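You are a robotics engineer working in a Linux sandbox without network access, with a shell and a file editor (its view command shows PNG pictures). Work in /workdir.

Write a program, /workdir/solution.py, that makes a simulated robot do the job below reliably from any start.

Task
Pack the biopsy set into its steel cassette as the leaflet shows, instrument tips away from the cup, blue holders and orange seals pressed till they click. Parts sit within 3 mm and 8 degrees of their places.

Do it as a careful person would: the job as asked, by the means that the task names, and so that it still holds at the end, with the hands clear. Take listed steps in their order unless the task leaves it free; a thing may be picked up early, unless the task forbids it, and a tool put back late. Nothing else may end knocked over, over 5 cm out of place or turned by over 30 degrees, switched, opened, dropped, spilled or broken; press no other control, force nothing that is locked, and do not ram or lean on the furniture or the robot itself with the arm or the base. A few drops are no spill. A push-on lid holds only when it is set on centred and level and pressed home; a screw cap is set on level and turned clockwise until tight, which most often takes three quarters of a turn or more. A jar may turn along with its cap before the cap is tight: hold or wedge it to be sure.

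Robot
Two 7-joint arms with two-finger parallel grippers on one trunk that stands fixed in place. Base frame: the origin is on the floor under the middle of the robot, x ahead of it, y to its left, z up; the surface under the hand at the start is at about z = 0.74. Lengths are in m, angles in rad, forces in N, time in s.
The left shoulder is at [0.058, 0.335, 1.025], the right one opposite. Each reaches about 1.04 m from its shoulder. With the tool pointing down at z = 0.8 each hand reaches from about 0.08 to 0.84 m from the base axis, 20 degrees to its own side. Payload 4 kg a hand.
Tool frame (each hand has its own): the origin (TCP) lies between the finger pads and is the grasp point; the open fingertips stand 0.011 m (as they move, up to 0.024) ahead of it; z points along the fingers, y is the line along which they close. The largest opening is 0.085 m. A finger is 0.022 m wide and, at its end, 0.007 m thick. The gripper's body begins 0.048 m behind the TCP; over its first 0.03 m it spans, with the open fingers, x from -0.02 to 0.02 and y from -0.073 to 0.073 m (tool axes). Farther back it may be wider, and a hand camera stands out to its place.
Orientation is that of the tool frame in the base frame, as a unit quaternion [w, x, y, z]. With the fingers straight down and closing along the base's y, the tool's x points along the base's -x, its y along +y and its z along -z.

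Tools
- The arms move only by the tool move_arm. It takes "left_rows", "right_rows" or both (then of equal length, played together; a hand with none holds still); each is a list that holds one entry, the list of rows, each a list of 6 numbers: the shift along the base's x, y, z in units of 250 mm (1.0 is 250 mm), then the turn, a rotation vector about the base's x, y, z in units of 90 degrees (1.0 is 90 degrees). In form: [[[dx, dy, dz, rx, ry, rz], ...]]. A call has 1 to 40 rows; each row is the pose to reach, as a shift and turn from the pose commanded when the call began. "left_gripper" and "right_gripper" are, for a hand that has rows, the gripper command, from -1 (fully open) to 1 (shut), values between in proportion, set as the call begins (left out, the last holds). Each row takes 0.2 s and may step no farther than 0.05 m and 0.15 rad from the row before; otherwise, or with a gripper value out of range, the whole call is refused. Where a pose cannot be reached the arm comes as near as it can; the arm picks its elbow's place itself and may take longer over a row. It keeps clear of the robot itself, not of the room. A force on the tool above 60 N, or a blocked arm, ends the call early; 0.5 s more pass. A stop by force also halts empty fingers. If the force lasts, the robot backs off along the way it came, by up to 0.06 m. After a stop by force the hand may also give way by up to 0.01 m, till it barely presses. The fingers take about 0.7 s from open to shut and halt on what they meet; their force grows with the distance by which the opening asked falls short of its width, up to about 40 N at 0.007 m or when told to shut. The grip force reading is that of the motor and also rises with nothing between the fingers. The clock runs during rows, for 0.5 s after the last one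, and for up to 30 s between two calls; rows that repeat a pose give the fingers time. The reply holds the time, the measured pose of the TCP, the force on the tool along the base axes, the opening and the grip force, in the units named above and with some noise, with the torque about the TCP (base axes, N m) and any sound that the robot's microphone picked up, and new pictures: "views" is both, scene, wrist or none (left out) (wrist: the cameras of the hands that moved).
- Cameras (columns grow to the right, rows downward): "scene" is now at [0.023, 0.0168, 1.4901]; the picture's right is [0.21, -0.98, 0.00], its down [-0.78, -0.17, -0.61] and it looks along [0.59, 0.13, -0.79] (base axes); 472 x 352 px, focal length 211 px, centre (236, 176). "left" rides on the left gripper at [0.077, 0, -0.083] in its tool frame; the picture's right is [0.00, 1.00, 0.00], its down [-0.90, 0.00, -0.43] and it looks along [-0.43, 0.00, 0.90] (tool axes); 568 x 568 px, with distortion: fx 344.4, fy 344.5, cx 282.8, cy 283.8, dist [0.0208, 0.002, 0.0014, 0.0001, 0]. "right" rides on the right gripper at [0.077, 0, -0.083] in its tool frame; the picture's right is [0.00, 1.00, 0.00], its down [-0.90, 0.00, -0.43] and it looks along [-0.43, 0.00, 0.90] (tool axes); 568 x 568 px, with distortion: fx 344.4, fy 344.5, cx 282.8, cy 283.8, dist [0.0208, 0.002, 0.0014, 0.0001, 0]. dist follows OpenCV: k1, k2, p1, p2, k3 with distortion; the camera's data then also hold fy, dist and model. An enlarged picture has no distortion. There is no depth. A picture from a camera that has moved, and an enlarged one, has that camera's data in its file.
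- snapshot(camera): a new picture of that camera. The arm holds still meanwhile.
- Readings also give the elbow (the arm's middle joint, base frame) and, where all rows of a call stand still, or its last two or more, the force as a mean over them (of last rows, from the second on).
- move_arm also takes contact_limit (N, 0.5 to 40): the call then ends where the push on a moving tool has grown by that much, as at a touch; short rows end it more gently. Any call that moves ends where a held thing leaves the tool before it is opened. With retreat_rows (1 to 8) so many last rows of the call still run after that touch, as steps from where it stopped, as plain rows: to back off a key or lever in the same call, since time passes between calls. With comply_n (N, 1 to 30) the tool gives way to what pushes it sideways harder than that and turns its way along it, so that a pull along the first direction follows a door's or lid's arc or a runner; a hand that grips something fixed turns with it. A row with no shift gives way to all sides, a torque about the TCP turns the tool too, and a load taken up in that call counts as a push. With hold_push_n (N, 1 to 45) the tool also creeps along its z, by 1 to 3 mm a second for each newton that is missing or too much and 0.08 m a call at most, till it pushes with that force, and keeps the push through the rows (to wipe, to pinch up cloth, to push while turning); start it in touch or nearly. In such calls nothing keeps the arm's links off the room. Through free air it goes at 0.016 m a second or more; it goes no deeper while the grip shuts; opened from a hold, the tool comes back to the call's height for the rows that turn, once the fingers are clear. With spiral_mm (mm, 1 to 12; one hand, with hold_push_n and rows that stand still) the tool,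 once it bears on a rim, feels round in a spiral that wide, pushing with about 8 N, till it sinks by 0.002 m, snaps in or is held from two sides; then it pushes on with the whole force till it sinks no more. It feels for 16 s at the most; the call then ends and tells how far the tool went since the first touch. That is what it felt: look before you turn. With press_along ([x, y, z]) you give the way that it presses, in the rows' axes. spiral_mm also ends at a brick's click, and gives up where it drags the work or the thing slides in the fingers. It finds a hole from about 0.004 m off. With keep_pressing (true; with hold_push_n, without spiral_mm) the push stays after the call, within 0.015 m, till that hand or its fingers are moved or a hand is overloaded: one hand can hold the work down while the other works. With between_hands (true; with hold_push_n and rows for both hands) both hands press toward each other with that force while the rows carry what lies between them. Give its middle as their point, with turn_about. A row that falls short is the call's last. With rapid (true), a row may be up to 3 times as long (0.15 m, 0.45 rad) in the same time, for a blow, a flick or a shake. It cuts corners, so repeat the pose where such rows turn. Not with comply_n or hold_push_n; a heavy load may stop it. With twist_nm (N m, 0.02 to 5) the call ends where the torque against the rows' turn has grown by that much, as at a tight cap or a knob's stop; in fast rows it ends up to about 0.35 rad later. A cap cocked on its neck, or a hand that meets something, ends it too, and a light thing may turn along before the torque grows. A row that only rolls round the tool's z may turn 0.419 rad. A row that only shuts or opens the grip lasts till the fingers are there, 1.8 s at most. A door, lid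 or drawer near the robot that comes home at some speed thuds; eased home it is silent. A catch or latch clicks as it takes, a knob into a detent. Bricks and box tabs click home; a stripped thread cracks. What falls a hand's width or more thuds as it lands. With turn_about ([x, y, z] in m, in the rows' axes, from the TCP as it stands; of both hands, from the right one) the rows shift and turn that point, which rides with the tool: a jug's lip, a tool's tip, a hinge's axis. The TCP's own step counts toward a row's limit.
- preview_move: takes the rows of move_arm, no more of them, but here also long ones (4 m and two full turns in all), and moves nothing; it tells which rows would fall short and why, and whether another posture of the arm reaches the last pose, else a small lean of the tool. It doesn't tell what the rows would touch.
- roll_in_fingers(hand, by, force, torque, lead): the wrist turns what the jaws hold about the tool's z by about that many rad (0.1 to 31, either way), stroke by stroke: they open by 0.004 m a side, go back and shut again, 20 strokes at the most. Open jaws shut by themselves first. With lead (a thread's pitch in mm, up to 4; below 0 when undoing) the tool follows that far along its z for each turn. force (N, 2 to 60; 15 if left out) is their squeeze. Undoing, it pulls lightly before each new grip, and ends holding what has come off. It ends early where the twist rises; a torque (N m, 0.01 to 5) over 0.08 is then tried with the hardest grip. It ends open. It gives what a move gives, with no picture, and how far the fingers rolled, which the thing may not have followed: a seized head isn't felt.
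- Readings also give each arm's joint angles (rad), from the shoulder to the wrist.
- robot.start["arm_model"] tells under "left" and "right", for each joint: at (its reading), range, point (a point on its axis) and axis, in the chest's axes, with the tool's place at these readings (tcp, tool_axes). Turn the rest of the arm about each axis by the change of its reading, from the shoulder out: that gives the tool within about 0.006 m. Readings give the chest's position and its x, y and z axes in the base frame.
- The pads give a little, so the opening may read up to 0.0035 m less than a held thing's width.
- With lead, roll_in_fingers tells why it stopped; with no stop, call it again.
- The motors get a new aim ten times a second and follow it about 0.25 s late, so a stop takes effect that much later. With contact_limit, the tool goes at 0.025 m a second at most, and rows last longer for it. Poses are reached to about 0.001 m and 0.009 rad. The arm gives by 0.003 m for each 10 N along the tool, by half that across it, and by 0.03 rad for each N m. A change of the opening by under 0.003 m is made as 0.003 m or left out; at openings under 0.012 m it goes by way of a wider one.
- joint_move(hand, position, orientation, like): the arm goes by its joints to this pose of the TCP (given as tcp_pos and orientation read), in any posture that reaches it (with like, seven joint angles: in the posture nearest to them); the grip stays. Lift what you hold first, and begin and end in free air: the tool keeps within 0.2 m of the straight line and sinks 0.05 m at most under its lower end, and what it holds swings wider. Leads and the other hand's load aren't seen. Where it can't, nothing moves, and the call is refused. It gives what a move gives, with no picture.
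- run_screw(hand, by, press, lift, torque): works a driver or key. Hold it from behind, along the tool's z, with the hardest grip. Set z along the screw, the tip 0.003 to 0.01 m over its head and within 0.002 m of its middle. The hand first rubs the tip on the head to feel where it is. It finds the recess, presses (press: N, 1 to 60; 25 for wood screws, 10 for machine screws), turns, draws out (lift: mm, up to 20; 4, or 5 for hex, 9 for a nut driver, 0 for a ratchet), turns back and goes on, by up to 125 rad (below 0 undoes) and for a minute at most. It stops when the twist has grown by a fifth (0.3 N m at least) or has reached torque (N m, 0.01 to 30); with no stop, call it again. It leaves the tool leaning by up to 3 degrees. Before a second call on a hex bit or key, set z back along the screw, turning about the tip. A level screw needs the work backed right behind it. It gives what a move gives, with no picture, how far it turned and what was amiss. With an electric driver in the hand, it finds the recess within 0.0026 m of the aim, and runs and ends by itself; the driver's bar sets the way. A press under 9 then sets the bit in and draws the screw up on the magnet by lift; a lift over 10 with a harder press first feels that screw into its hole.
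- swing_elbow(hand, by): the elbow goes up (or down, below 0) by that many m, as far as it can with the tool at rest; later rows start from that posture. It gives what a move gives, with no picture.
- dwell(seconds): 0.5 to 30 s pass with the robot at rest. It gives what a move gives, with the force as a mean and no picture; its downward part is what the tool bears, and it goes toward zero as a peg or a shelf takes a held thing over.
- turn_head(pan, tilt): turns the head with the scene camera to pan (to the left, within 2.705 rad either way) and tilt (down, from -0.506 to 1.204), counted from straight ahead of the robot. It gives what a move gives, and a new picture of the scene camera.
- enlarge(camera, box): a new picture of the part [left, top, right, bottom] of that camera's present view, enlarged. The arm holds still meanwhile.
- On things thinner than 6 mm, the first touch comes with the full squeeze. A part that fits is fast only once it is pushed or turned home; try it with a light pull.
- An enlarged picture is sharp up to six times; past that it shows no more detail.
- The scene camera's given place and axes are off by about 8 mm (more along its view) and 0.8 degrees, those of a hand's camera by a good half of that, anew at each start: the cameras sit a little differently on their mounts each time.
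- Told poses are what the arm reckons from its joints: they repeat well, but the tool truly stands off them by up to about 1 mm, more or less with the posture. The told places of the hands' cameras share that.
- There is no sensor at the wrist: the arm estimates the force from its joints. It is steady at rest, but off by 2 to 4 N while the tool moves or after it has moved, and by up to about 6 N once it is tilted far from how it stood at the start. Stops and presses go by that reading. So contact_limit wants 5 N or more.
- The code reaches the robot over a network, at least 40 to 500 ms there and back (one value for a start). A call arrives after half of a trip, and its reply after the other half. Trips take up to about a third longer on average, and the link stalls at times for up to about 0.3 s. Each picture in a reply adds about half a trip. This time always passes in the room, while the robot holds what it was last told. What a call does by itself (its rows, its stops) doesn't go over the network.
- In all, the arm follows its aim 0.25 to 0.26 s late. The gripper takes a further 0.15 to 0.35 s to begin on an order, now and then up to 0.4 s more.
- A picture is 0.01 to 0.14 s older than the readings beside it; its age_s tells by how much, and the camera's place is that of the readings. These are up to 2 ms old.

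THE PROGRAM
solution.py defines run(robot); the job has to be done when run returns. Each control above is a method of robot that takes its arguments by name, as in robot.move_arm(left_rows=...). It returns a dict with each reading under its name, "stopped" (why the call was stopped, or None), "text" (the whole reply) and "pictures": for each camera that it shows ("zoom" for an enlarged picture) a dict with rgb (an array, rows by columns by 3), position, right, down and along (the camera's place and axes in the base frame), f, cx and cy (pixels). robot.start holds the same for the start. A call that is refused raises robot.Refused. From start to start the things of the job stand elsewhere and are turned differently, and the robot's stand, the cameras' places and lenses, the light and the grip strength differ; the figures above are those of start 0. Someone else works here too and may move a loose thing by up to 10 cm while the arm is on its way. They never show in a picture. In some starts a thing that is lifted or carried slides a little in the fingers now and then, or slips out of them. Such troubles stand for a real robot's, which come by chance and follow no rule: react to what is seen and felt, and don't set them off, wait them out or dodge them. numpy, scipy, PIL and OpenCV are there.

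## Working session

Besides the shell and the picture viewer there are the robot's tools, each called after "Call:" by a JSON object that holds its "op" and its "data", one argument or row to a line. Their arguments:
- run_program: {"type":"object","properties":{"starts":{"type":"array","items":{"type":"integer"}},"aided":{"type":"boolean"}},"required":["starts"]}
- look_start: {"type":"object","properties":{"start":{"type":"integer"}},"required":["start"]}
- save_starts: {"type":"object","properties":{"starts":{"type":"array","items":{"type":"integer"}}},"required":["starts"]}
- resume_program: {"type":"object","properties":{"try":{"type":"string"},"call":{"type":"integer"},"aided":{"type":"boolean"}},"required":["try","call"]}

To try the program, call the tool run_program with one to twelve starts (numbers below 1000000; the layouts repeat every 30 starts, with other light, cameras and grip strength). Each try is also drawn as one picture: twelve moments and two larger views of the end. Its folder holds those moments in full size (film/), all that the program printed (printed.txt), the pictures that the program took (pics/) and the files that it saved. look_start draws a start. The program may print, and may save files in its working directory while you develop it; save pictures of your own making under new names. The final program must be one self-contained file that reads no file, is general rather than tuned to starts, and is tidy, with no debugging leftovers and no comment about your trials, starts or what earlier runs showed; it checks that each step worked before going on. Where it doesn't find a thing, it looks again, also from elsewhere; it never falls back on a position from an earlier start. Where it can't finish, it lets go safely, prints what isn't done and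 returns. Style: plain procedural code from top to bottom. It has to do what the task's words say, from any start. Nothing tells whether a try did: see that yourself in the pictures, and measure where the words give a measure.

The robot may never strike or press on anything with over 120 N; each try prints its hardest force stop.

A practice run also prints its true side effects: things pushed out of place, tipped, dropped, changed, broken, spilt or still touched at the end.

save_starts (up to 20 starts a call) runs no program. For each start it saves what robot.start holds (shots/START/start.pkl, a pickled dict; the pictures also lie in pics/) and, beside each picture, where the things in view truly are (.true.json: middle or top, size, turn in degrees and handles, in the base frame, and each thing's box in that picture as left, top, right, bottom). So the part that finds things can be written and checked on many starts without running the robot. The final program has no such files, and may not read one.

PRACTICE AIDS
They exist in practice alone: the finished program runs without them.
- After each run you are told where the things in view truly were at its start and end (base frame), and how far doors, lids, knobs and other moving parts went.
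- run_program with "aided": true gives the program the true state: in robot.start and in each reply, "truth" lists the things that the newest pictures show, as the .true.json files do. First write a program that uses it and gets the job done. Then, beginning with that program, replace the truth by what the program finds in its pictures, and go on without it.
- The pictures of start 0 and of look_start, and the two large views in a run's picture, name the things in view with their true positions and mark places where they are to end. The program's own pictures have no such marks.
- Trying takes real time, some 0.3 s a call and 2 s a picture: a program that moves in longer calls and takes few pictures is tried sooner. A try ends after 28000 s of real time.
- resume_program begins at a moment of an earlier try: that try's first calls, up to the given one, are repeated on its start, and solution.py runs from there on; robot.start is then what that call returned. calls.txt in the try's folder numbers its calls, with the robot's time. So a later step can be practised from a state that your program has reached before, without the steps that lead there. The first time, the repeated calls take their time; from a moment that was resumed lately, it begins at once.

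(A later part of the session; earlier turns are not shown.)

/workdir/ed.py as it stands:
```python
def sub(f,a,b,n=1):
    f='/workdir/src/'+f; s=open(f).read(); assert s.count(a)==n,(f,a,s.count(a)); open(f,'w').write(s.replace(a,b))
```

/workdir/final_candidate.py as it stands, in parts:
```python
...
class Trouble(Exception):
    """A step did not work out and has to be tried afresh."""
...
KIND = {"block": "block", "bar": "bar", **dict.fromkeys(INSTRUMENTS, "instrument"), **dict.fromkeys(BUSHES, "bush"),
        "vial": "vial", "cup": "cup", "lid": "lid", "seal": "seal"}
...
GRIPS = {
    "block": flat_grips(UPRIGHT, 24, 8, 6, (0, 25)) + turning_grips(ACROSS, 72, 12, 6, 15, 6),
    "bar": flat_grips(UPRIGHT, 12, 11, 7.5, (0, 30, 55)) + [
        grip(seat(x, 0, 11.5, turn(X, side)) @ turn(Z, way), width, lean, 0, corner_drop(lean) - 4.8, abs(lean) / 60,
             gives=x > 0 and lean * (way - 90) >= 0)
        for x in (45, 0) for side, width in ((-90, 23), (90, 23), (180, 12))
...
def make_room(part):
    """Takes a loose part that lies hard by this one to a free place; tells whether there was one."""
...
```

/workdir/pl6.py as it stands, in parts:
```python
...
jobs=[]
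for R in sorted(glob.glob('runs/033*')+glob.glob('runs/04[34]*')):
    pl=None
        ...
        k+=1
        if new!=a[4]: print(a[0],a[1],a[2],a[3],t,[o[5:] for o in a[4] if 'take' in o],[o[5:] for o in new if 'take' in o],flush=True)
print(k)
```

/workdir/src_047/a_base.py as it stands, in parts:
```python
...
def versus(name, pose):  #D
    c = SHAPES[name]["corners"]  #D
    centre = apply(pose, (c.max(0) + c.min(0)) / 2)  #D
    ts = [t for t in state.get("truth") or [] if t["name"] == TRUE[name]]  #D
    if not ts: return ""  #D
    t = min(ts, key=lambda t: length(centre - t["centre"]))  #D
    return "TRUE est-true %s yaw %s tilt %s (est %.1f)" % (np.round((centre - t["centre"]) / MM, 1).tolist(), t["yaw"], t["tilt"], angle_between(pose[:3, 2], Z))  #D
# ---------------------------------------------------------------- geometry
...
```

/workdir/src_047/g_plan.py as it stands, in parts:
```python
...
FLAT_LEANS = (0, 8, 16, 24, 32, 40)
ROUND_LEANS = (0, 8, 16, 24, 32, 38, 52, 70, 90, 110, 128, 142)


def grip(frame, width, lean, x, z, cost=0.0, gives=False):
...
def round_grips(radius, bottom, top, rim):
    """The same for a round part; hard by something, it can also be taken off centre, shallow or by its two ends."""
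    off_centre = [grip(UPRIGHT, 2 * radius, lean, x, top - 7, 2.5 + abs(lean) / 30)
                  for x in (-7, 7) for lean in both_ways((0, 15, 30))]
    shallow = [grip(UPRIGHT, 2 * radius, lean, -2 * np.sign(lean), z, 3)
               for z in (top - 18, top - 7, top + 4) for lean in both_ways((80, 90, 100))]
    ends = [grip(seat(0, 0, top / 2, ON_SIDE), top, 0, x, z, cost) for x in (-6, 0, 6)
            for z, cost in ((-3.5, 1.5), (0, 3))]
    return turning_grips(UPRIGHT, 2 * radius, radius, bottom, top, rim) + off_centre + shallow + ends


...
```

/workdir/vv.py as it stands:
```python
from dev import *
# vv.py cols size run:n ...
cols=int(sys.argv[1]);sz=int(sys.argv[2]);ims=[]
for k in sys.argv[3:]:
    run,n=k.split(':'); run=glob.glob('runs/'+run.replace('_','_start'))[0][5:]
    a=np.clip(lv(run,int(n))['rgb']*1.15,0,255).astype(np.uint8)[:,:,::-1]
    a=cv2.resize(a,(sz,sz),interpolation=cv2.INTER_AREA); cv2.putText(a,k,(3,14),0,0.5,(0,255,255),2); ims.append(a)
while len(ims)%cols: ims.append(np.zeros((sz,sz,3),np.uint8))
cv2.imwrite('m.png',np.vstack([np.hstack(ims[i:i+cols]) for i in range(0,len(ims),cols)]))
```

```bash
cd /workdir && cat src/i_pack.py src/z_run.py
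```

```text
# ---------------------------------------------------------------- packing

# How far aside (mm), how high (mm) and how tilted (degrees) a part is seen in its seat.
SEATED, PASSABLE, STARTED = (2.2, 2.2, 5), (2.7, 2.5, 7), (5, 11, 14)


def press(hand, point, unloaded, most):
    """Pushes down toward a point, harder step by step, until a click, its level or a force (N) is reached.

    The loaded arm gives way outward, so the aim goes inward as it goes deeper.
    """
    aim, heard = state["aim"][hand], state["clicks"]
    inward, lag = unit((shoulder(hand) - point) * [1, 1, 0]), min((tool_pose(hand) - aim)[2, 3], 3 * MM)
    for _ in range(10):
        load, miss = force(hand) - unloaded, point - tool_pose(hand)[:3, 3]
        if state["clicks"] > heard or load[2] > most or miss[2] > 0:
            break
        aim = shift(*(0.4 * miss + 0.1 * MM * load)[:2], -4 * MM) @ aim
        deeper = (tool_pose(hand) - aim)[2, 3] - lag - 1.5 * MM
        if not move(hand, shift(*0.32 * deeper * inward) @ aim, step=2.2 * MM, rest=1):
            break


def press_on_top(hand, part, goal, hardest):
    """Presses a part with the edge of the shut fingertips, which also draws its top toward its place.

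    Tells by the click or by the height whether it is home.
    """
    name = part["name"]
    top = np.array([12.5 * MM * (name == "block"), 0, SHAPES[name]["corners"][:, 2].max()])
    wanted, seen = apply(goal, top), apply(part["pose"], top)
    tools = {lean: placed_at(outward(hand, wanted, lean), wanted) @ shift(11 * MM, 0, -fingertip(0))
             for lean in (10, 18, 26, 34)}
    tool = tools[min(tools, key=lambda lean: strain(hand, tools[lean]) + lean / 20)]
    travel(hand, shift(*(seen - wanted)[:2], 0.025) @ tool, width=0)
    line_up(hand, shift(*(seen - wanted)[:2], 0.014) @ tool)
    unloaded, heard = force(hand), state["clicks"]

    def is_home(allowance):
        return state["clicks"] > heard if name in CLICKING else -2.5 * MM < (tool_pose(hand) - tool)[2, 3] < allowance

    advance(hand, tool[:3, 3] - 4 * MM * Z)
    if state["clicks"] == heard:
        press(hand, tool[:3, 3] - 3 * MM * Z, unloaded, 22)
    load, lag = (force(hand) - unloaded)[2], (state["aim"][hand] - tool_pose(hand))[:3, 3]
    note("on top %.1f" % ((tool_pose(hand) - tool)[2, 3] / MM), "load %.0f" % load)  #D
    if load > 18 and not is_home(0.7 * MM):
        move(hand, shift(*lag * (hardest / load - 1)) @ state["aim"][hand], step=4 * MM, rest=3)
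    home = is_home(2 * MM)
    note("PRESSED ON TOP", name, "%.1f" % ((tool_pose(hand) - tool)[2, 3] / MM), home)  #D
    back_off(hand, 0.04)
    return home


def feel_for_seat(hand, tool, depth, lowest, allowance):
    """Lowers the held part onto its seat, each time a little farther aside, till it sinks in. Returns that spot."""
    line_up(hand, shift(z=depth + 3 * MM) @ tool)
    above, heard = state["aim"][hand], state["clicks"]
    for hop in range(22):
        aside = shift(*turn(Z, 137.5 * hop)[:3, 1] * 0.42 * MM * np.sqrt(max(hop - 1, 0)))
        lift = [aside @ above] * 3 * (hop > 0)
        move(hand, *lift, shift(z=lowest - depth - 3 * MM) @ aside @ above, step=3 * MM, rest=1)
        miss, tilt = (aside @ tool - tool_pose(hand))[:3, 3], rotvec(tool @ inverse(tool_pose(hand)))
        note("    hop", hop, np.round((tool_pose(hand) - tool)[:3, 3] / MM, 1).tolist(), np.round(np.degrees(-tilt), 1).tolist())  #D
        if state["clicks"] > heard or -miss[2] < allowance:
            note("HOPS", hop)  #D
            return (aside @ tool)[:2, 3]
        above = placed_at(spin(0.5 * tilt * Z) @ above, above[:3, 3] + 0.6 * miss * [1, 1, 0])
    back_off(hand, depth + 0.02)
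    raise Trouble("it does not go in")


def insert(hand, seat_in_cassette):
    """Puts the held part into its seat, presses it in if it is a push fit, and lets go."""
    held = state["held"][hand]
    name, heard = held["name"], state["clicks"]
    depth, lowest, allowance = np.multiply(ENTRY[KIND[name]], MM)
    travel(hand, shift(z=depth + 0.012) @ state["cassette"] @ seat_in_cassette @ inverse(held["pose"]))
    sight_held(hand)
    sight_cassette(photo(hand, (state["cassette"] @ seat_in_cassette)[:3, 3], 0.1))
    tool, unloaded = state["cassette"] @ seat_in_cassette @ inverse(held["pose"]), force(hand)
    spot = feel_for_seat(hand, tool, depth, lowest, allowance)
    if name in PUSH_FITS and state["clicks"] == heard:
        press(hand, np.r_[tool_pose(hand)[:2, 3], tool[2, 3] - 4 * MM * (name in CLICKING)], unloaded, 26)
    note("INSERTED", name, "%.1f" % ((tool_pose(hand) - tool)[2, 3] / MM), "clicks", state["clicks"] - heard)  #D
    if name in BUSHES + INSTRUMENTS:
        line_up(hand, placed_at(tool, [*spot, tool_pose(hand)[2, 3]]))
    else:
        back_off(hand, 0.5 * MM)
    let_go(hand, way_in(tool))


def in_place(part, goal, limits):
    """Whether a part is seen well enough and near enough to its goal; the cup's empty ring looks much like it."""
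    off = (middle_of(part["name"], part["pose"]) - middle_of(part["name"], goal)) / MM
    errors = length(off[:2]), off[2], angle_between(part["pose"][:3, 2], goal[:3, 2])
    return part["quality"] > FAIR_FIT + 0.07 * (part["name"] == "cup") and np.less(errors, limits).all()


def view_cassette(hand, spot, half):
    views = look_twice(hand, state["cassette"], spot, (half, half))
    align_with_cassette(views)
    return views


def fit_seated(views, name, goal):
    """Fits a part in its seat, where it may stand proud and, as a push fit, askew."""
    covers = screens() + [thing for thing in packed_things() if thing[0] != name]
    leans = [UPRIGHT] + [turn(axis, 7) for axis in (X, Y, -X, -Y) if name in PUSH_FITS]
    fits = [refine_closely(views, name, shift(z=rise * MM) @ goal @ lean, [3] * 6, screens=covers)
            for rise in (0, 4, 8) for lean in leans]
    pose, quality = max(fits, key=lambda fit: fit[1] - 0.02 * (fit[0] - goal)[2, 3] / MM)
    quality *= min(1, 0.65 + max(colour_match(view, name, pose) for view in views))
    note("CHECK", name, "%.2f" % quality, brief(placed_at(pose @ inverse(goal), middle_of(name, pose) - middle_of(name, goal))), versus(name, pose))  #D
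    return {"name": name, "pose": tip_as_seen(views, name, pose), "quality": quality}


def make_sure(hand, name, seat_in_cassette):
    """Looks at a part that went in without a click; a push fit is pressed from above till it is home and straight."""
    home = name not in PUSH_FITS
    for hardest in (48, 52, 55, None):
        spot = middle_of(name, state["cassette"] @ seat_in_cassette)
        views = view_cassette(hand, spot, max(0.07, 0.6 * SHAPES[name]["size"]))
        goal = state["cassette"] @ seat_in_cassette
        part = fit_seated(views, name, goal)
        if home and in_place(part, goal, SEATED):
            return
        if not hardest and name in BUSHES and in_place(part, goal, PASSABLE):
            return
        if not (hardest and name in PUSH_FITS and in_place(part, goal, STARTED)):
            break
        home = press_on_top(hand, part, goal, hardest)
        if home and name in CLICKING:
            return
    state["loose"].append({**part, "quality": 1})
    raise Trouble("it is not in its place")


def follow(stops, name, part, seat_in_cassette):
    """Carries a plan out as far as the first place where the part is let go; tells whether that is its seat."""
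    for i, (action, hand, number, pose) in enumerate(stops):
        if action == "take" and i == 0:
            pick(hand, part, pose, number)
        elif action == "meeting":
            hand_over(hand, pose, *stops[i + 1][2:])
        elif action == "place":
            set_down(hand, pose)
            return False
        elif action == "seat":
            heard = state["clicks"]
            insert(hand, inverse(state["cassette"]) @ pose)
            if name not in CLICKING or state["clicks"] <= heard:
                make_sure(hand, name, seat_in_cassette)
            return True


def make_room(part):
    """Takes a loose part that lies hard by this one to a free place; tells whether there was one."""
    outline_points = cKDTree(apply(part["pose"], SHAPES[part["name"]]["edges"][:, 0]))
    nearness = [(outline_points.query(apply(loose["pose"], SHAPES[loose["name"]]["edges"][:, 0]))[0].min(), i)
                for i, loose in enumerate(state["loose"]) if loose is not part]
    neighbour = nearness and min(nearness)[0] < 0.025 and examine(state["loose"][min(nearness)[1]])
    stops = neighbour and plan(neighbour["name"], None, neighbour)
    if stops:
        follow(stops, neighbour["name"], neighbour, None)
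    return bool(stops)


def pack(name, seat_in_cassette):
    """Does one step of the leaflet. After a mishap it sets the part down, finds it again and starts afresh.

    A bush that sticks in its hole is only pressed again: a pull would lift the cassette.
    """
    state["doubts"], mishap, regrip = [], "it was only moved about", False
    for _ in range(12):
        holder, part = next(iter(state["held"]), None), None
        carried = state["held"][holder]["name"] if holder else name
        regrip = holder and (carried != name or not regrip)
        try:
            part = None if holder else locate(name)
            goal = state["cassette"] @ seat_in_cassette
            if part and name not in CLICKING and in_place(part, goal, STARTED if name in BUSHES else SEATED):
                forget(part)
                if name in BUSHES:
                    make_sure(nearer_hand(goal[:3, 3]), name, seat_in_cassette)
                return
            stops = plan(carried, None if regrip else goal, part, holder)
            if not stops and not (part and make_room(part)):
                raise Trouble("no grip reaches it")
            if follow(stops, name, part, seat_in_cassette):
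                return
        except (Trouble, state["robot"].Refused) as trouble:
            mishap = trouble
            print("Mishap with the %s: %s" % (name, trouble))
            if any(part is loose for loose in state["loose"]) and part["quality"] < GOOD_FIT:
                refute(part)
            note("TROUBLE", name, trouble)  #D
            state["troubles"] = state.get("troubles", 0) + 1  #D
            if state["troubles"] > 9: break  #D
    raise Trouble("%s: %s" % (name, mishap))


def review_packed():
    """Before the lid goes on: a part that lay loosely in its seat and is no longer there is to be packed anew."""
    centre = state["cassette"][:3, 3]
    views = view_cassette(nearer_hand(centre), centre, 0.13)
    for name, goal in packed_things():
        if name not in PUSH_FITS:
            part = fit_seated(views, name, goal)
            if not in_place(part, goal, PASSABLE):
                state["packed"] = [thing for thing in state["packed"] if thing[0] != name]
                state["loose"].append({**part, "quality": 1})


# ---------------------------------------------------------------- the job

def get_ready():
    """Calibrates both hand cameras on the cassette and takes stock of the table."""
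    state["aim"] = {hand: tool_pose(hand) for hand in HANDS}
    state["mount"] = {hand: inverse(tool_pose(hand)) @ told_camera(state["lens"][hand]) for hand in HANDS}
    state["skew"] = {hand: np.eye(4) for hand in HANDS}
    state["balance"] = {hand: np.ones(3, np.float32) for hand in HANDS}
    state["cassette"] = find_cassette("left")
    views = []
    for hand in HANDS:
        state["board"] = state["cassette"] @ shift(-0.08, 0, -FLOOR_HEIGHT)
        state["leaflet"] = state["board"] @ shift(0.185) @ LEAFLET_SLANT @ np.diag([1, 1.3, 1, 1])
        park(other(hand))
        calibrate(hand)
        state["board"] = state["cassette"] @ shift(-0.08, 0, -FLOOR_HEIGHT)
        views += look_round(hand)
    state["board"] = refine(views, "board", state["board"], (2, 2, 0.3, 0.01, 0.01, 1), screens=screens())[0]
    note("board", brief(state["board"]))  #D
    find_leaflet(views[::4])
    remember([part for view in views for name in KIND for part in detect(view, name)])
    note("stock", "; ".join("%s %.2f %s" % (p["name"], p["quality"], np.round(middle_of(p["name"], p["pose"]) / MM).astype(int).tolist()) for p in state["loose"]))  #D


def stand_down(hand):
    """Sets down what a hand still holds and takes the hand out of the way."""
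    if hand in state["held"]:
        try:
            stops = plan(state["held"][hand]["name"], None, holder=hand)
            if len(stops) != 1:
                raise Trouble("no free place in reach")
            set_down(hand, stops[0][3])
        except Trouble:
            advance(hand, tool_pose(hand)[:3, 3] * [1, 1, 0] + TABLE_HEIGHT * Z)
            let_go(hand, -Z)
    park(hand)


def run(robot):
    state.update(robot=robot, reply=robot.start, lens=robot.start["pictures"], clicks=0,
                 held={}, loose=[], packed=[], refuted=[], doubts=[])
    try:
        get_ready()
        reviewed = False
        while steps_left():
            if steps_left()[0][0] == "lid" and not reviewed:
                note("STEP review")  #D
                review_packed()
                reviewed = True
            name, seat_in_cassette = steps_left()[0]
            note("STEP", name)  #D
            pack(name, seat_in_cassette)
            state["packed"].append((name, seat_in_cassette))
    except Exception as trouble:
        print("Stopped,", trouble)
    for hand in HANDS:
        try:
            stand_down(hand)
        except (Trouble, robot.Refused) as trouble:
            print("The", hand, "hand is not parked:", trouble)
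    if steps_left():
        print("Not done:", ", ".join(name for name, _ in steps_left()))
    else:
        print("The set is packed and sealed.")
```

```bash
cd /workdir && python3 - <<'E'
from ed import sub
sub('g_plan.py','-2 * np.sign(lean), z, 3)','-2 * np.sign(lean), z, 7)')
E
./build.sh && sed -e "s#glob.glob('runs/033\*')+glob.glob('runs/04\[34\]\*')#glob.glob('runs/04[67]*')#" -e "s#state\['doubts'\]=.*#state['doubts']=state['doubts'][:-1]#" pl6.py > pl7.py && time timeout 560 python3 pl7.py
```

```text
1857 solution.py
047_start251 88 black bush 14.71 15.72 ['right g35', 'right g16', 'right g12'] ['right g21', 'left g16', 'right g12']
047_start251 127 black bush 14.18 15.69 ['right g36', 'right g16', 'right g12'] ['right g21', 'left g16', 'right g12']
047_start251 130 black bush 14.96 15.78 ['right g34', 'right g16', 'right g12'] ['right g21', 'left g16', 'right g12']
200
real	1m14.931s
user	2m24.965s
sys	0m1.175s
```

```bash
cd /workdir && sed -e "s#glob.glob('runs/04\[67\]\*')#glob.glob('runs/047_start251')#" -e "s#if new!=a\[4\]#if a[2]=='black bush'#" pl7.py > pl8.py && timeout 500 python3 pl8.py; grep -v 'stock\|  cassette' runs/047_start251/log.txt | sed -n 605,700p | sed 's/  */ /g; s/, /,/g; s/TRUE est-true/T/' | grep -v " [rl] \[" | cut -c1-200 | head -40
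```

```text
047_start251 88 black bush 14.71 15.72 ['right g35', 'right g16', 'right g12'] ['right g21', 'left g16', 'right g12']
047_start251 127 black bush 14.18 15.69 ['right g36', 'right g16', 'right g12'] ['right g21', 'left g16', 'right g12']
047_start251 130 black bush 14.96 15.78 ['right g34', 'right g16', 'right g12'] ['right g21', 'left g16', 'right g12']
047_start251 133 black bush 15.19 23.19 ['right g37', 'right g16', 'right g12'] ['right g37', 'right g16', 'right g12']
047_start251 138 black bush 10.37 10.37 ['right g17', 'left g12'] ['right g17', 'left g12']
047_start251 141 black bush 0.15 0.15 ['left g12'] ['left g12']
20
1276.9 247 photo 131 right
1281.1 248 photo 132 right
1281.1 249 examine black bush 0.65/0 0.65/1 [656.9,-292.7,745.5] [80.0,56.3,-85.0] T [-0.9,-1.3,0.4] yaw -18.0 tilt 90 (est 86.1)
1281.1 252 settled [656.4,-293.5,746.3] [79.8,56.6,-85.5] T [-1.3,-2.2,1.3] yaw -18.0 tilt 90 (est 86.0)
1281.1 254 plan black bush 15.19 525 | take right g37 4.2 [660,-304,772,-14,12,-109] | place right g37 3.1 [665,-197,781,-3,-3,-90] | take right g16 1.1 [665,-222,775,37,37,-84] | place right g16 0.7 
1281.1 254 opens 8
1294.6 254 photo 133 right
1294.6 254 last look black bush 0.76 0.76 [0.6,0.9,-0.1] [-0.1,0.0,1.0] T [-0.9,-1.2,1.3] yaw -18.0 tilt 90 (est 85.9)
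1307.7 254 LOST black bush
1307.7 254 TROUBLE black bush it slipped out of the fingers
1313.6 254 photo 134 right
1317.8 254 photo 135 right
1317.8 258 examine black bush 0.71/0 0.71/1 [658.1,-300.4,746.6] [112.0,27.5,-114.2] T [-0.9,-0.8,0.8] yaw -64.0 tilt 90 (est 89.2)
1317.8 258 settled [658.0,-300.4,746.3] [108.5,25.1,-116.3] T [-1.0,-0.8,1.3] yaw -64.0 tilt 90 (est 86.0)
1326.8 259 photo 136 right
1330.8 259 photo 137 right
1330.8 261 examine black bush 0.67/0 0.67/1 [658.1,-301.5,744.3] [108.6,23.5,-118.8] T [-1.1,-1.4,-0.4] yaw -64.0 tilt 90 (est 84.9)
1330.8 264 settled [658.1,-300.8,746.3] [109.1,24.2,-117.0] T [-1.1,-0.9,1.3] yaw -64.0 tilt 90 (est 86.0)
1330.8 266 plan black bush 10.37 242 | take right g17 5.6 [631,-314,769,46,10,-149] | place right g17 1.6 [644,209,781,0,-52,0] | take left g12 0.0 [662,210,789,-1,-8,-15] | seat left g12 0.1 [639,-86
1330.8 266 opens 8
1347.4 266 photo 138 right
1347.4 266 last look black bush 0.79 0.72 [-0.8,0.3,-0.2] [0.0,-0.0,0.5] T [-1.9,-0.6,1.2] yaw -64.0 tilt 90 (est 86.0)
1378.4 266 short of the way,going by joints
1396.2 266 photo 139 left
1400.2 266 photo 140 left
1400.2 268 examine black bush 0.80/0 0.80/1 [665.3,208.4,748.8] [0.1,-0.5,0.9] T [0.2,-1.6,1.3] yaw 68.0 tilt 0 (est 0.5)
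1400.2 268 settled [665.1,208.4,748.9] [0.0,-0.0,1.0] T [0.1,-1.6,1.5] yaw 68.0 tilt 0 (est 0.0)
1400.2 270 plan black bush 0.15 13 | take left g12 0.0 [662,209,789,-1,-8,-14] | seat left g12 0.1 [639,-86,797,-1,-8,-15]
1400.2 270 opens 8
1408.0 270 photo 141 left
1408.0 270 last look black bush 0.84 0.48 [0.1,0.2,-0.1] [0.0,0.1,-0.0] T [0.2,-1.4,1.4] yaw 68.0 tilt 0 (est 0.1)
1426.1 270 photo 142 left
1426.1 270 in hand black bush 0.81 [0.1,0.2,0.1] [-0.7,-1.1,-0.1] T [-0.1,-1.0,0.6] yaw 65.0 tilt 1 (est 1.3)
1428.1 270 photo 143 left
1436.5 270 hop 0 [0.6,-0.2,6.9] [-0.1,-0.4,0.1]
1436.5 270 HOPS 0
1443.8 270 INSERTED black bush -0.8 clicks 0
```

```bash
cd /workdir && python3 vv.py 3 400 047_251:88 047_251:130 047_251:133 && echo ok
```

```text
ok
```

View /workdir/m.png

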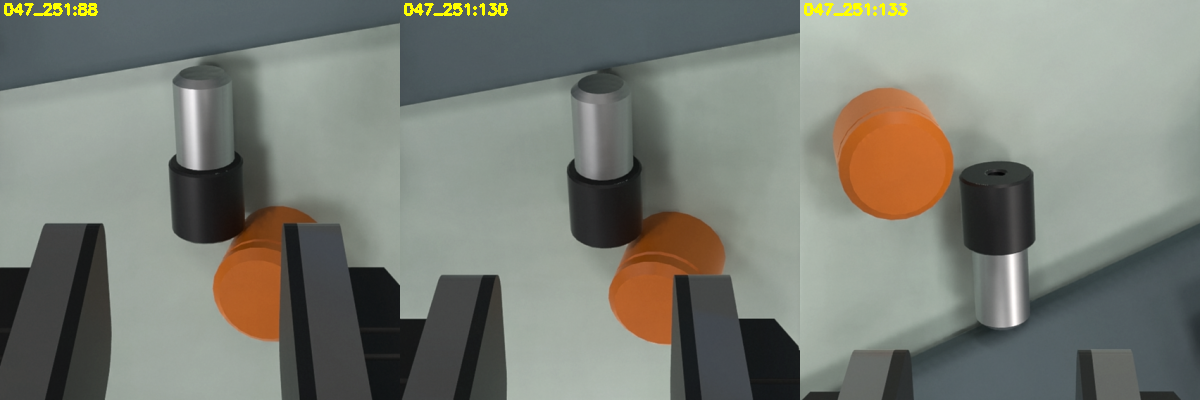

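```bash
cd /workdir && cat mc2.py | head -60; cat src/t_drop.py | head -60
```

```text
# planner coverage for parts dropped on the cassette's floor: mc2.py tag N names
import sys,re,os
os.environ['OMP_NUM_THREADS']='1'; os.environ['OPENBLAS_NUM_THREADS']='1'
import dev
from dev import *
from multiprocessing import Pool
dev.note=lambda *w:None
def view_for(R,name):
    last=None; on=False
    for l in open('runs/%s/log.txt'%R):
        if 'STEP '+name in l: on=True
        m=re.search(r'photo (\d+)',l)
        if m and on: return int(m.group(1))
def job(a):
    R,name,seed=a
    state.clear(); state.update(lv(R,view_for(R,name))['state']); state['doubts']=[]; state['held']={}
    rng=np.random.default_rng(seed)
    part=[p for p in state['loose'] if p['name']==name][0]
    things=[t for t in surroundings(but=part) if t[0] not in ('table','board')]
    solids=obstacles(things)
    k=rng.choice(3,p=[.3,.65,.05]) if KIND[name]!='instrument' else 0
    rest=RESTS[KIND[name]][k][0]
    goal=state['cassette']@[s for s in steps_left() if s[0]==name][0][1]
    for _ in range(2000):
        spot=apply(state['cassette'],np.array([rng.uniform(-.07,.07),rng.uniform(-.115,-0.01),0]))
        pose=stood(name,turn(Z,rng.uniform(0,360))@rest,spot)
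        pts=apply(pose,SHAPES[name]['edges'][:,0]); pts=pts[pts[:,2]>state['cassette'][2,3]+1.5*MM]
        if gaps(pts,solids).min()>0.1*MM: break
    else: return a,None
    part['pose']=pose
    t0=time.time(); st=plan(name,goal,part); t=time.time()-t0
    loc=np.round(apply(inverse(state['cassette']),middle_of(name,pose))[:2]/MM).astype(int).tolist()
    desc='rest%d %s yaw %.0f t%.0f '%(k,loc,heading(pose[:3,2]) if k==1 else 0,t)
    if not st: return a,desc+'NOPLAN'
    _,hand,g,p=st[0]; ch=GRIPS[KIND[name]][g]; sol=obstacles(surroundings(but=part))
    closed=gaps(apply(p@ch['pose'],gripper_points(ch['width'])),sol).min()/MM
    c,w=opening_for(p@ch['pose'],ch['width'],sol)
    op=gaps(apply(p@ch['pose'],gripper_points(w)),sol).min()/MM
    return a,desc+'%s g%d stops %d open %.0f gap %.1f closed %.1f %s'%(hand,g,len(st),(w-ch['width'])/MM,op,closed,'STRADDLE' if closed<-1.2 else 'TIGHT' if op<0.3 else 'OK')
tag,N=sys.argv[1],int(sys.argv[2])
RUNS=['044_start198','044_start192','044_start194','044_start190']
jobs=[(R,name,1000*i+s) for i,R in enumerate(RUNS) for name in sys.argv[3].split(',') for s in range(N)]
with Pool(2) as P, open('/tmp/mc_%s.txt'%tag,'w') as f:
    for a,r in P.imap(job,jobs): print(*a,r,file=f,flush=True)
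# ---------------------------------------------------------------- dev harness: drops parts on purpose

def get_ready():
    """Calibrates both hand cameras on the cassette and takes stock of the table."""
    state["aim"] = {hand: tool_pose(hand) for hand in HANDS}
    state["mount"] = {hand: inverse(tool_pose(hand)) @ told_camera(state["lens"][hand]) for hand in HANDS}
    state["skew"] = {hand: np.eye(4) for hand in HANDS}
    state["balance"] = {hand: np.ones(3, np.float32) for hand in HANDS}
    state["cassette"] = find_cassette("left")
    views = []
    for hand in HANDS:
        state["board"] = state["cassette"] @ shift(-0.08, 0, -FLOOR_HEIGHT)
        state["leaflet"] = state["board"] @ shift(0.185) @ LEAFLET_SLANT @ np.diag([1, 1.3, 1, 1])
        park(other(hand))
        calibrate(hand)
        state["board"] = state["cassette"] @ shift(-0.08, 0, -FLOOR_HEIGHT)
        views += look_round(hand)
    state["board"] = refine(views, "board", state["board"], (2, 2, 0.3, 0.01, 0.01, 1), screens=screens())[0]
    note("board", brief(state["board"]))  #D
    find_leaflet(views[::4])
    remember([part for view in views for name in KIND for part in detect(view, name)])
    note("stock", "; ".join("%s %.2f %s" % (p["name"], p["quality"], np.round(middle_of(p["name"], p["pose"]) / MM).astype(int).tolist()) for p in state["loose"]))  #D


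def stand_down(hand):
    """Sets down what a hand still holds and takes the hand out of the way."""
    if hand in state["held"]:
        try:
            stops = plan(state["held"][hand]["name"], None, holder=hand)
            if len(stops) != 1:
                raise Trouble("no free place in reach")
            set_down(hand, stops[0][3])
        except Trouble:
            advance(hand, tool_pose(hand)[:3, 3] * [1, 1, 0] + TABLE_HEIGHT * Z)
            let_go(hand, -Z)
    park(hand)


real_travel = travel
def travel(hand, target, width=None):
    todo = state.get("inject")
    if todo is not None and hand in state["held"] and len(state["held"]) == 1:
        state["inject"] = None
        if todo == "slide":
            d = shift(z=-state["rng"].uniform(3, 10) * MM)
            state["held"][hand]["pose"] = d @ state["held"][hand]["pose"]
            note("INJECT slide", brief(d))
            return real_travel(hand, target, width)
        way = safe_way(hand, target, 0)
        k = min(todo, len(way) - 1)
        move(hand, *way[:k + 1])
        note("INJECT drop", k, len(way), brief(held_pose(hand)))
        held = state["held"].pop(hand)
        move(hand, *(way[k + 1:k + 4] or way[-1:]), width=held["width"] + 0.012)
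        state["held"][hand] = held
        move(hand, width=0)
    return real_travel(hand, target, width)


def run(robot):
```

```bash
cd /workdir && (timeout 280 python3 mc2.py a 10 "pink bush,vial"; awk '{print $NF}' /tmp/mc_a.txt | sort | uniq -c; grep -E " g(3[3-9]|4[0-9]|50) " /tmp/mc_a.txt) ; python3 - <<'E'
from ed import sub
sub('g_plan.py','-2 * np.sign(lean), z, 7)','0, z, LAST_RESORT)')
sub('g_plan.py','ROUND_LEANS = (0, 8, 16, 24, 32, 38, 52, 70, 90, 110, 128, 142)\n','ROUND_LEANS = (0, 8, 16, 24, 32, 38, 52, 70, 90, 110, 128, 142)\nLAST_RESORT = 7.0\n')
E
./build.sh; timeout 280 python3 mc2.py b 10 "pink bush,vial"; awk '{print $NF}' /tmp/mc_b.txt | sort | uniq -c; grep -E " g(3[3-9]|4[0-9]|50) " /tmp/mc_b.txt
```

```text
     13 NOPLAN
     45 OK
     22 TIGHT
044_start198 pink bush 0 rest1 [24, -47] yaw -138 t1 left g47 stops 6 open 8 gap 2.1 closed 3.3 OK
044_start198 pink bush 6 rest1 [-44, -63] yaw -87 t1 left g38 stops 6 open 4 gap -1.0 closed 0.7 TIGHT
044_start198 vial 0 rest1 [24, -47] yaw -138 t1 left g47 stops 4 open 8 gap 3.2 closed 3.8 OK
044_start198 vial 4 rest1 [15, -41] yaw -21 t1 right g50 stops 4 open 8 gap 1.9 closed 2.5 OK
044_start198 vial 6 rest1 [-44, -63] yaw -87 t1 left g38 stops 4 open 4 gap -0.5 closed -0.0 TIGHT
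044_start198 vial 7 rest1 [-57, -58] yaw -177 t1 left g34 stops 4 open 4 gap 0.2 closed 1.1 TIGHT
044_start198 vial 9 rest1 [37, -44] yaw -72 t1 left g44 stops 4 open 8 gap 2.9 closed 3.3 OK
044_start192 pink bush 1000 rest1 [-41, -49] yaw -125 t2 right g41 stops 6 open 8 gap 0.4 closed 0.1 OK
044_start192 pink bush 1001 rest1 [-41, -28] yaw 83 t2 right g39 stops 6 open 8 gap -0.4 closed -0.6 TIGHT
044_start192 pink bush 1006 rest1 [51, -34] yaw 30 t2 right g37 stops 6 open 8 gap 0.8 closed 1.0 OK
044_start192 vial 1000 rest1 [-41, -49] yaw -125 t2 right g40 stops 4 open 8 gap 1.0 closed 0.7 OK
044_start192 vial 1001 rest1 [-41, -28] yaw 83 t2 right g42 stops 4 open 8 gap 1.6 closed 0.2 OK
044_start192 vial 1006 rest1 [51, -34] yaw 30 t1 right g38 stops 4 open 8 gap 1.8 closed 2.3 OK
044_start194 pink bush 2001 rest1 [-48, -40] yaw 78 t2 left g47 stops 4 open 8 gap 0.1 closed 0.1 TIGHT
044_start194 pink bush 2004 rest1 [-47, -51] yaw -60 t2 left g37 stops 4 open 4 gap -1.0 closed 0.3 TIGHT
044_start194 pink bush 2005 rest1 [-43, -32] yaw -22 t2 left g50 stops 4 open 4 gap -0.4 closed -0.5 TIGHT
044_start194 pink bush 2006 rest1 [-50, -43] yaw -148 t2 left g41 stops 4 open 8 gap 0.1 closed 1.0 TIGHT
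044_start194 vial 2001 rest1 [-48, -40] yaw 78 t2 left g48 stops 4 open 8 gap -0.1 closed 2.0 TIGHT
044_start194 vial 2002 rest1 [10, -58] yaw -115 t1 left g37 stops 4 open 8 gap 3.5 closed 4.5 OK
044_start194 vial 2005 rest1 [-43, -59] yaw -34 t2 left g44 stops 4 open 4 gap -1.2 closed -0.7 TIGHT
044_start194 vial 2007 rest1 [39, -44] yaw -147 t1 right g47 stops 4 open 8 gap 4.6 closed 4.4 OK
044_start190 pink bush 3001 rest1 [-61, -43] yaw 168 t1 right g34 stops 6 open 8 gap 2.4 closed 6.1 OK
044_start190 pink bush 3004 rest1 [-48, -62] yaw -131 t2 right g34 stops 6 open 4 gap -0.1 closed -0.5 TIGHT
044_start190 pink bush 3008 rest1 [-61, -37] yaw -172 t2 right g35 stops 6 open 4 gap 0.0 closed 0.2 TIGHT
044_start190 pink bush 3009 rest1 [-31, -35] yaw 12 t2 right g38 stops 6 open 8 gap -1.2 closed -0.9 TIGHT
044_start190 vial 3001 rest1 [-61, -43] yaw 168 t1 right g35 stops 4 open 8 gap 1.9 closed 3.2 OK
044_start190 vial 3004 rest1 [-41, -49] yaw -36 t1 right g43 stops 4 open 8 gap 1.3 closed 1.4 OK
044_start190 vial 3007 rest1 [-3, -27] yaw 110 t1 right g34 stops 4 open 8 gap -0.0 closed -0.0 TIGHT
044_start190 vial 3008 rest1 [-61, -37] yaw -172 t2 right g35 stops 4 open 4 gap -0.3 closed 1.6 TIGHT
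1858 solution.py
     20 NOPLAN
     41 OK
     19 TIGHT
044_start198 pink bush 0 rest1 [24, -47] yaw -138 t1 left g47 stops 6 open 8 gap 1.9 closed 2.9 OK
044_start198 vial 0 rest1 [24, -47] yaw -138 t1 left g47 stops 4 open 8 gap 2.7 closed 3.4 OK
044_start198 vial 4 rest1 [15, -41] yaw -21 t1 right g50 stops 4 open 8 gap 0.2 closed 1.0 TIGHT
044_start198 vial 7 rest1 [-57, -58] yaw -177 t1 left g40 stops 4 open 4 gap -1.1 closed 0.7 TIGHT
044_start198 vial 9 rest1 [37, -44] yaw -72 t1 left g44 stops 4 open 8 gap 1.0 closed 1.5 OK
044_start192 pink bush 1001 rest1 [-41, -28] yaw 83 t2 right g43 stops 6 open 8 gap -0.4 closed -1.0 TIGHT
044_start192 pink bush 1006 rest1 [51, -34] yaw 30 t2 right g37 stops 6 open 8 gap 0.6 closed 0.4 OK
044_start192 vial 1000 rest1 [-41, -49] yaw -125 t2 right g41 stops 4 open 8 gap -0.2 closed -0.5 TIGHT
044_start192 vial 1001 rest1 [-41, -28] yaw 83 t2 right g42 stops 4 open 8 gap 0.5 closed 0.1 OK
044_start192 vial 1006 rest1 [51, -34] yaw 30 t1 right g37 stops 4 open 8 gap 1.0 closed 1.7 OK
044_start194 pink bush 2001 rest1 [-48, -40] yaw 78 t2 left g47 stops 4 open 4 gap 0.1 closed 1.9 TIGHT
044_start194 pink bush 2005 rest1 [-43, -32] yaw -22 t2 left g49 stops 4 open 4 gap -1.2 closed -0.7 TIGHT
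044_start194 vial 2001 rest1 [-48, -40] yaw 78 t2 left g48 stops 4 open 4 gap -0.1 closed 0.7 TIGHT
044_start194 vial 2002 rest1 [10, -58] yaw -115 t2 left g38 stops 4 open 8 gap 2.4 closed 2.9 OK
044_start194 vial 2007 rest1 [39, -44] yaw -147 t1 left g46 stops 4 open 8 gap 3.6 closed 4.4 OK
044_start190 pink bush 3001 rest1 [-61, -43] yaw 168 t2 right g34 stops 6 open 8 gap 2.4 closed 5.2 OK
044_start190 pink bush 3008 rest1 [-61, -37] yaw -172 t2 right g35 stops 6 open 8 gap -1.2 closed -1.2 TIGHT
044_start190 vial 3001 rest1 [-61, -43] yaw 168 t2 right g34 stops 4 open 8 gap 0.8 closed 4.6 OK
044_start190 vial 3004 rest1 [-41, -49] yaw -36 t1 right g43 stops 4 open 8 gap -0.3 closed -0.5 TIGHT
044_start190 vial 3008 rest1 [-61, -37] yaw -172 t2 right g35 stops 4 open 4 gap -0.7 closed -0.2 TIGHT
```

```bash
cd /workdir && python3 - <<'E'
from ed import sub
sub('i_pack.py','''            if not stops and not (part and make_room(part)):
                raise Trouble("no grip reaches it")
''','''            if part and (not stops or GRIPS[KIND[name]][stops[0][2]]["cost"] == LAST_RESORT) and make_room(part):
                continue
            if not stops:
                raise Trouble("no grip reaches it")
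''')
E
./build.sh && timeout 300 python3 pl7.py; ./build.sh -f && awk 'length>120' solution.py | wc -l; grep -n "note(\|truth\|pickle\|open(\|versus\|brief" solution.py; cp solution.py final_candidate.py; rm -rf src_048; cp -r src src_048; python3 -m pyflakes solution.py 2>&1 | head; sed -n 1,140p solution.py
```

```text
1860 solution.py
047_start251 88 black bush 14.71 15.72 ['right g35', 'right g16', 'right g12'] ['right g21', 'left g16', 'right g12']
047_start251 127 black bush 14.18 15.69 ['right g36', 'right g16', 'right g12'] ['right g21', 'left g16', 'right g12']
047_start251 130 black bush 14.96 15.78 ['right g34', 'right g16', 'right g12'] ['right g21', 'left g16', 'right g12']
047_start251 133 black bush 15.19 24.88 ['right g37', 'right g16', 'right g12'] ['right g21', 'left g16', 'right g12']
200
1811 solution.py
0
python3.13: No module named pyflakes
"""Packs the biopsy set into its cassette in the order of the leaflet.

The hand cameras are first calibrated on the holes in the cassette's floor. Then each part is found by
fitting its shape to two pictures, gripped (and turned upright if need be), felt into its seat, pressed
home, and checked by its click or by sight.

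Poses are 4 x 4 matrices in the base frame and lengths are in m; shapes are written in mm.
"""
import itertools

import cv2
import numpy as np
from scipy.optimize import least_squares
from scipy.spatial import ConvexHull, cKDTree
from scipy.spatial.transform import Rotation

MM = 0.001
X, Y, Z = np.eye(3)
HANDS = ("left", "right")
SIDE = {"left": 1, "right": -1}

# What is known at the moment:
#   reply, aim, clicks            the last readings, each hand's commanded pose, the count of clicks heard
#   lens, mount, skew, balance    each hand's camera as told, and the corrections of its pose and colours
#   cassette, board, leaflet      the poses of the fixtures
#   loose, held, packed           the parts on the table, in each hand and in the cassette
#   refuted, doubts               sightings that proved false and grips that failed
state = {}


class Trouble(Exception):
    """A step did not work out and has to be tried afresh."""


# ---------------------------------------------------------------- geometry

def shift(x=0.0, y=0.0, z=0.0):
    pose = np.eye(4)
    pose[:3, 3] = x, y, z
    return pose


def spin(vector):
    pose = np.eye(4)
    pose[:3, :3] = cv2.Rodrigues(np.asarray(vector, float))[0]
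    return pose


def turn(axis, degrees):
    return spin(axis * np.radians(degrees))


def rotvec(pose):
    return Rotation.from_matrix(pose[:3, :3]).as_rotvec()


def inverse(pose):
    return np.linalg.inv(pose)


def apply(pose, points):
    return points @ pose[:3, :3].T + pose[:3, 3]


def placed_at(pose, point):
    pose = pose.copy()
    pose[:3, 3] = point
    return pose


def length(vectors):
    return np.linalg.norm(vectors, axis=-1)


def unit(vectors):
    return vectors / np.maximum(length(vectors), 1e-12)[..., None]


def heading(vector):
    return np.degrees(np.arctan2(vector[1], vector[0]))


def angle_between(a, b):
    return np.degrees(np.arccos(np.clip(unit(a) @ unit(b), -1, 1)))


def nudge(step):
    """The small motion made of three shifts and a rotation vector."""
    return shift(*step[:3]) @ spin(step[3:6])


# ---------------------------------------------------------------- shapes: unions of convex solids

def solid(corners):
    """A convex solid: corners, face planes and points along the edges (place, direction, two normals)."""
    corners = np.array(corners, float) * MM
    hull = ConvexHull(corners)
    spacing = np.clip(np.ptp(corners, axis=0).max() / 45, 1.2 * MM, 6 * MM)
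    edges = []
    for facet, neighbours in enumerate(hull.neighbors):
        for k, neighbour in enumerate(neighbours):
            n1, n2 = hull.equations[[facet, neighbour], :3]
            if neighbour > facet and n1 @ n2 < 0.9999:
                a, b = corners[np.delete(hull.simplices[facet], k)]
                count = round(length(b - a) / spacing)
                edges += [(a + (b - a) * (i + 0.5) / count, unit(b - a), n1, n2) for i in range(count)]
    return {"corners": corners, "planes": np.unique(hull.equations.round(6), axis=0), "edges": np.array(edges)}


def box(x, y, z):
    return solid(list(itertools.product(x, y, z)))


def slab(x, y, half_x, half_y, z):
    return box((x - half_x, x + half_x), (y - half_y, y + half_y), z)


def drum(*rings, x=0, y=0):
    """A solid of revolution through rings of (radius, height)."""
    sides = 16 if rings[0][0] < 6 else 32
    angles = np.arange(sides) * 2 * np.pi / sides
    return solid([(x + r * np.cos(a), y + r * np.sin(a), z) for r, z in rings for a in angles])


def disc(radius, z, x=0, y=0):
    """A circle on a surface: a seam or the rim of a hole."""
    return drum((radius, z - 0.04), (radius, z + 0.04), x=x, y=y)


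def shape(*solids, colour=None):
    """Joins solids, the first of which bears the colour, and drops the edges along their joints."""
    kept = []
    for piece in solids:
        edges = piece["edges"]
        for neighbour in solids:
            for normal in (2, 3):
                probe = np.c_[edges[:, 0] + 0.2 * MM * edges[:, normal], np.ones(len(edges))]
                buried = (probe @ neighbour["planes"].T).max(axis=1) < 0.01 * MM
                edges = edges[~buried | (np.ptp(piece["corners"][:, 2]) < 0.1 * MM)]
        kept.append(edges)
```

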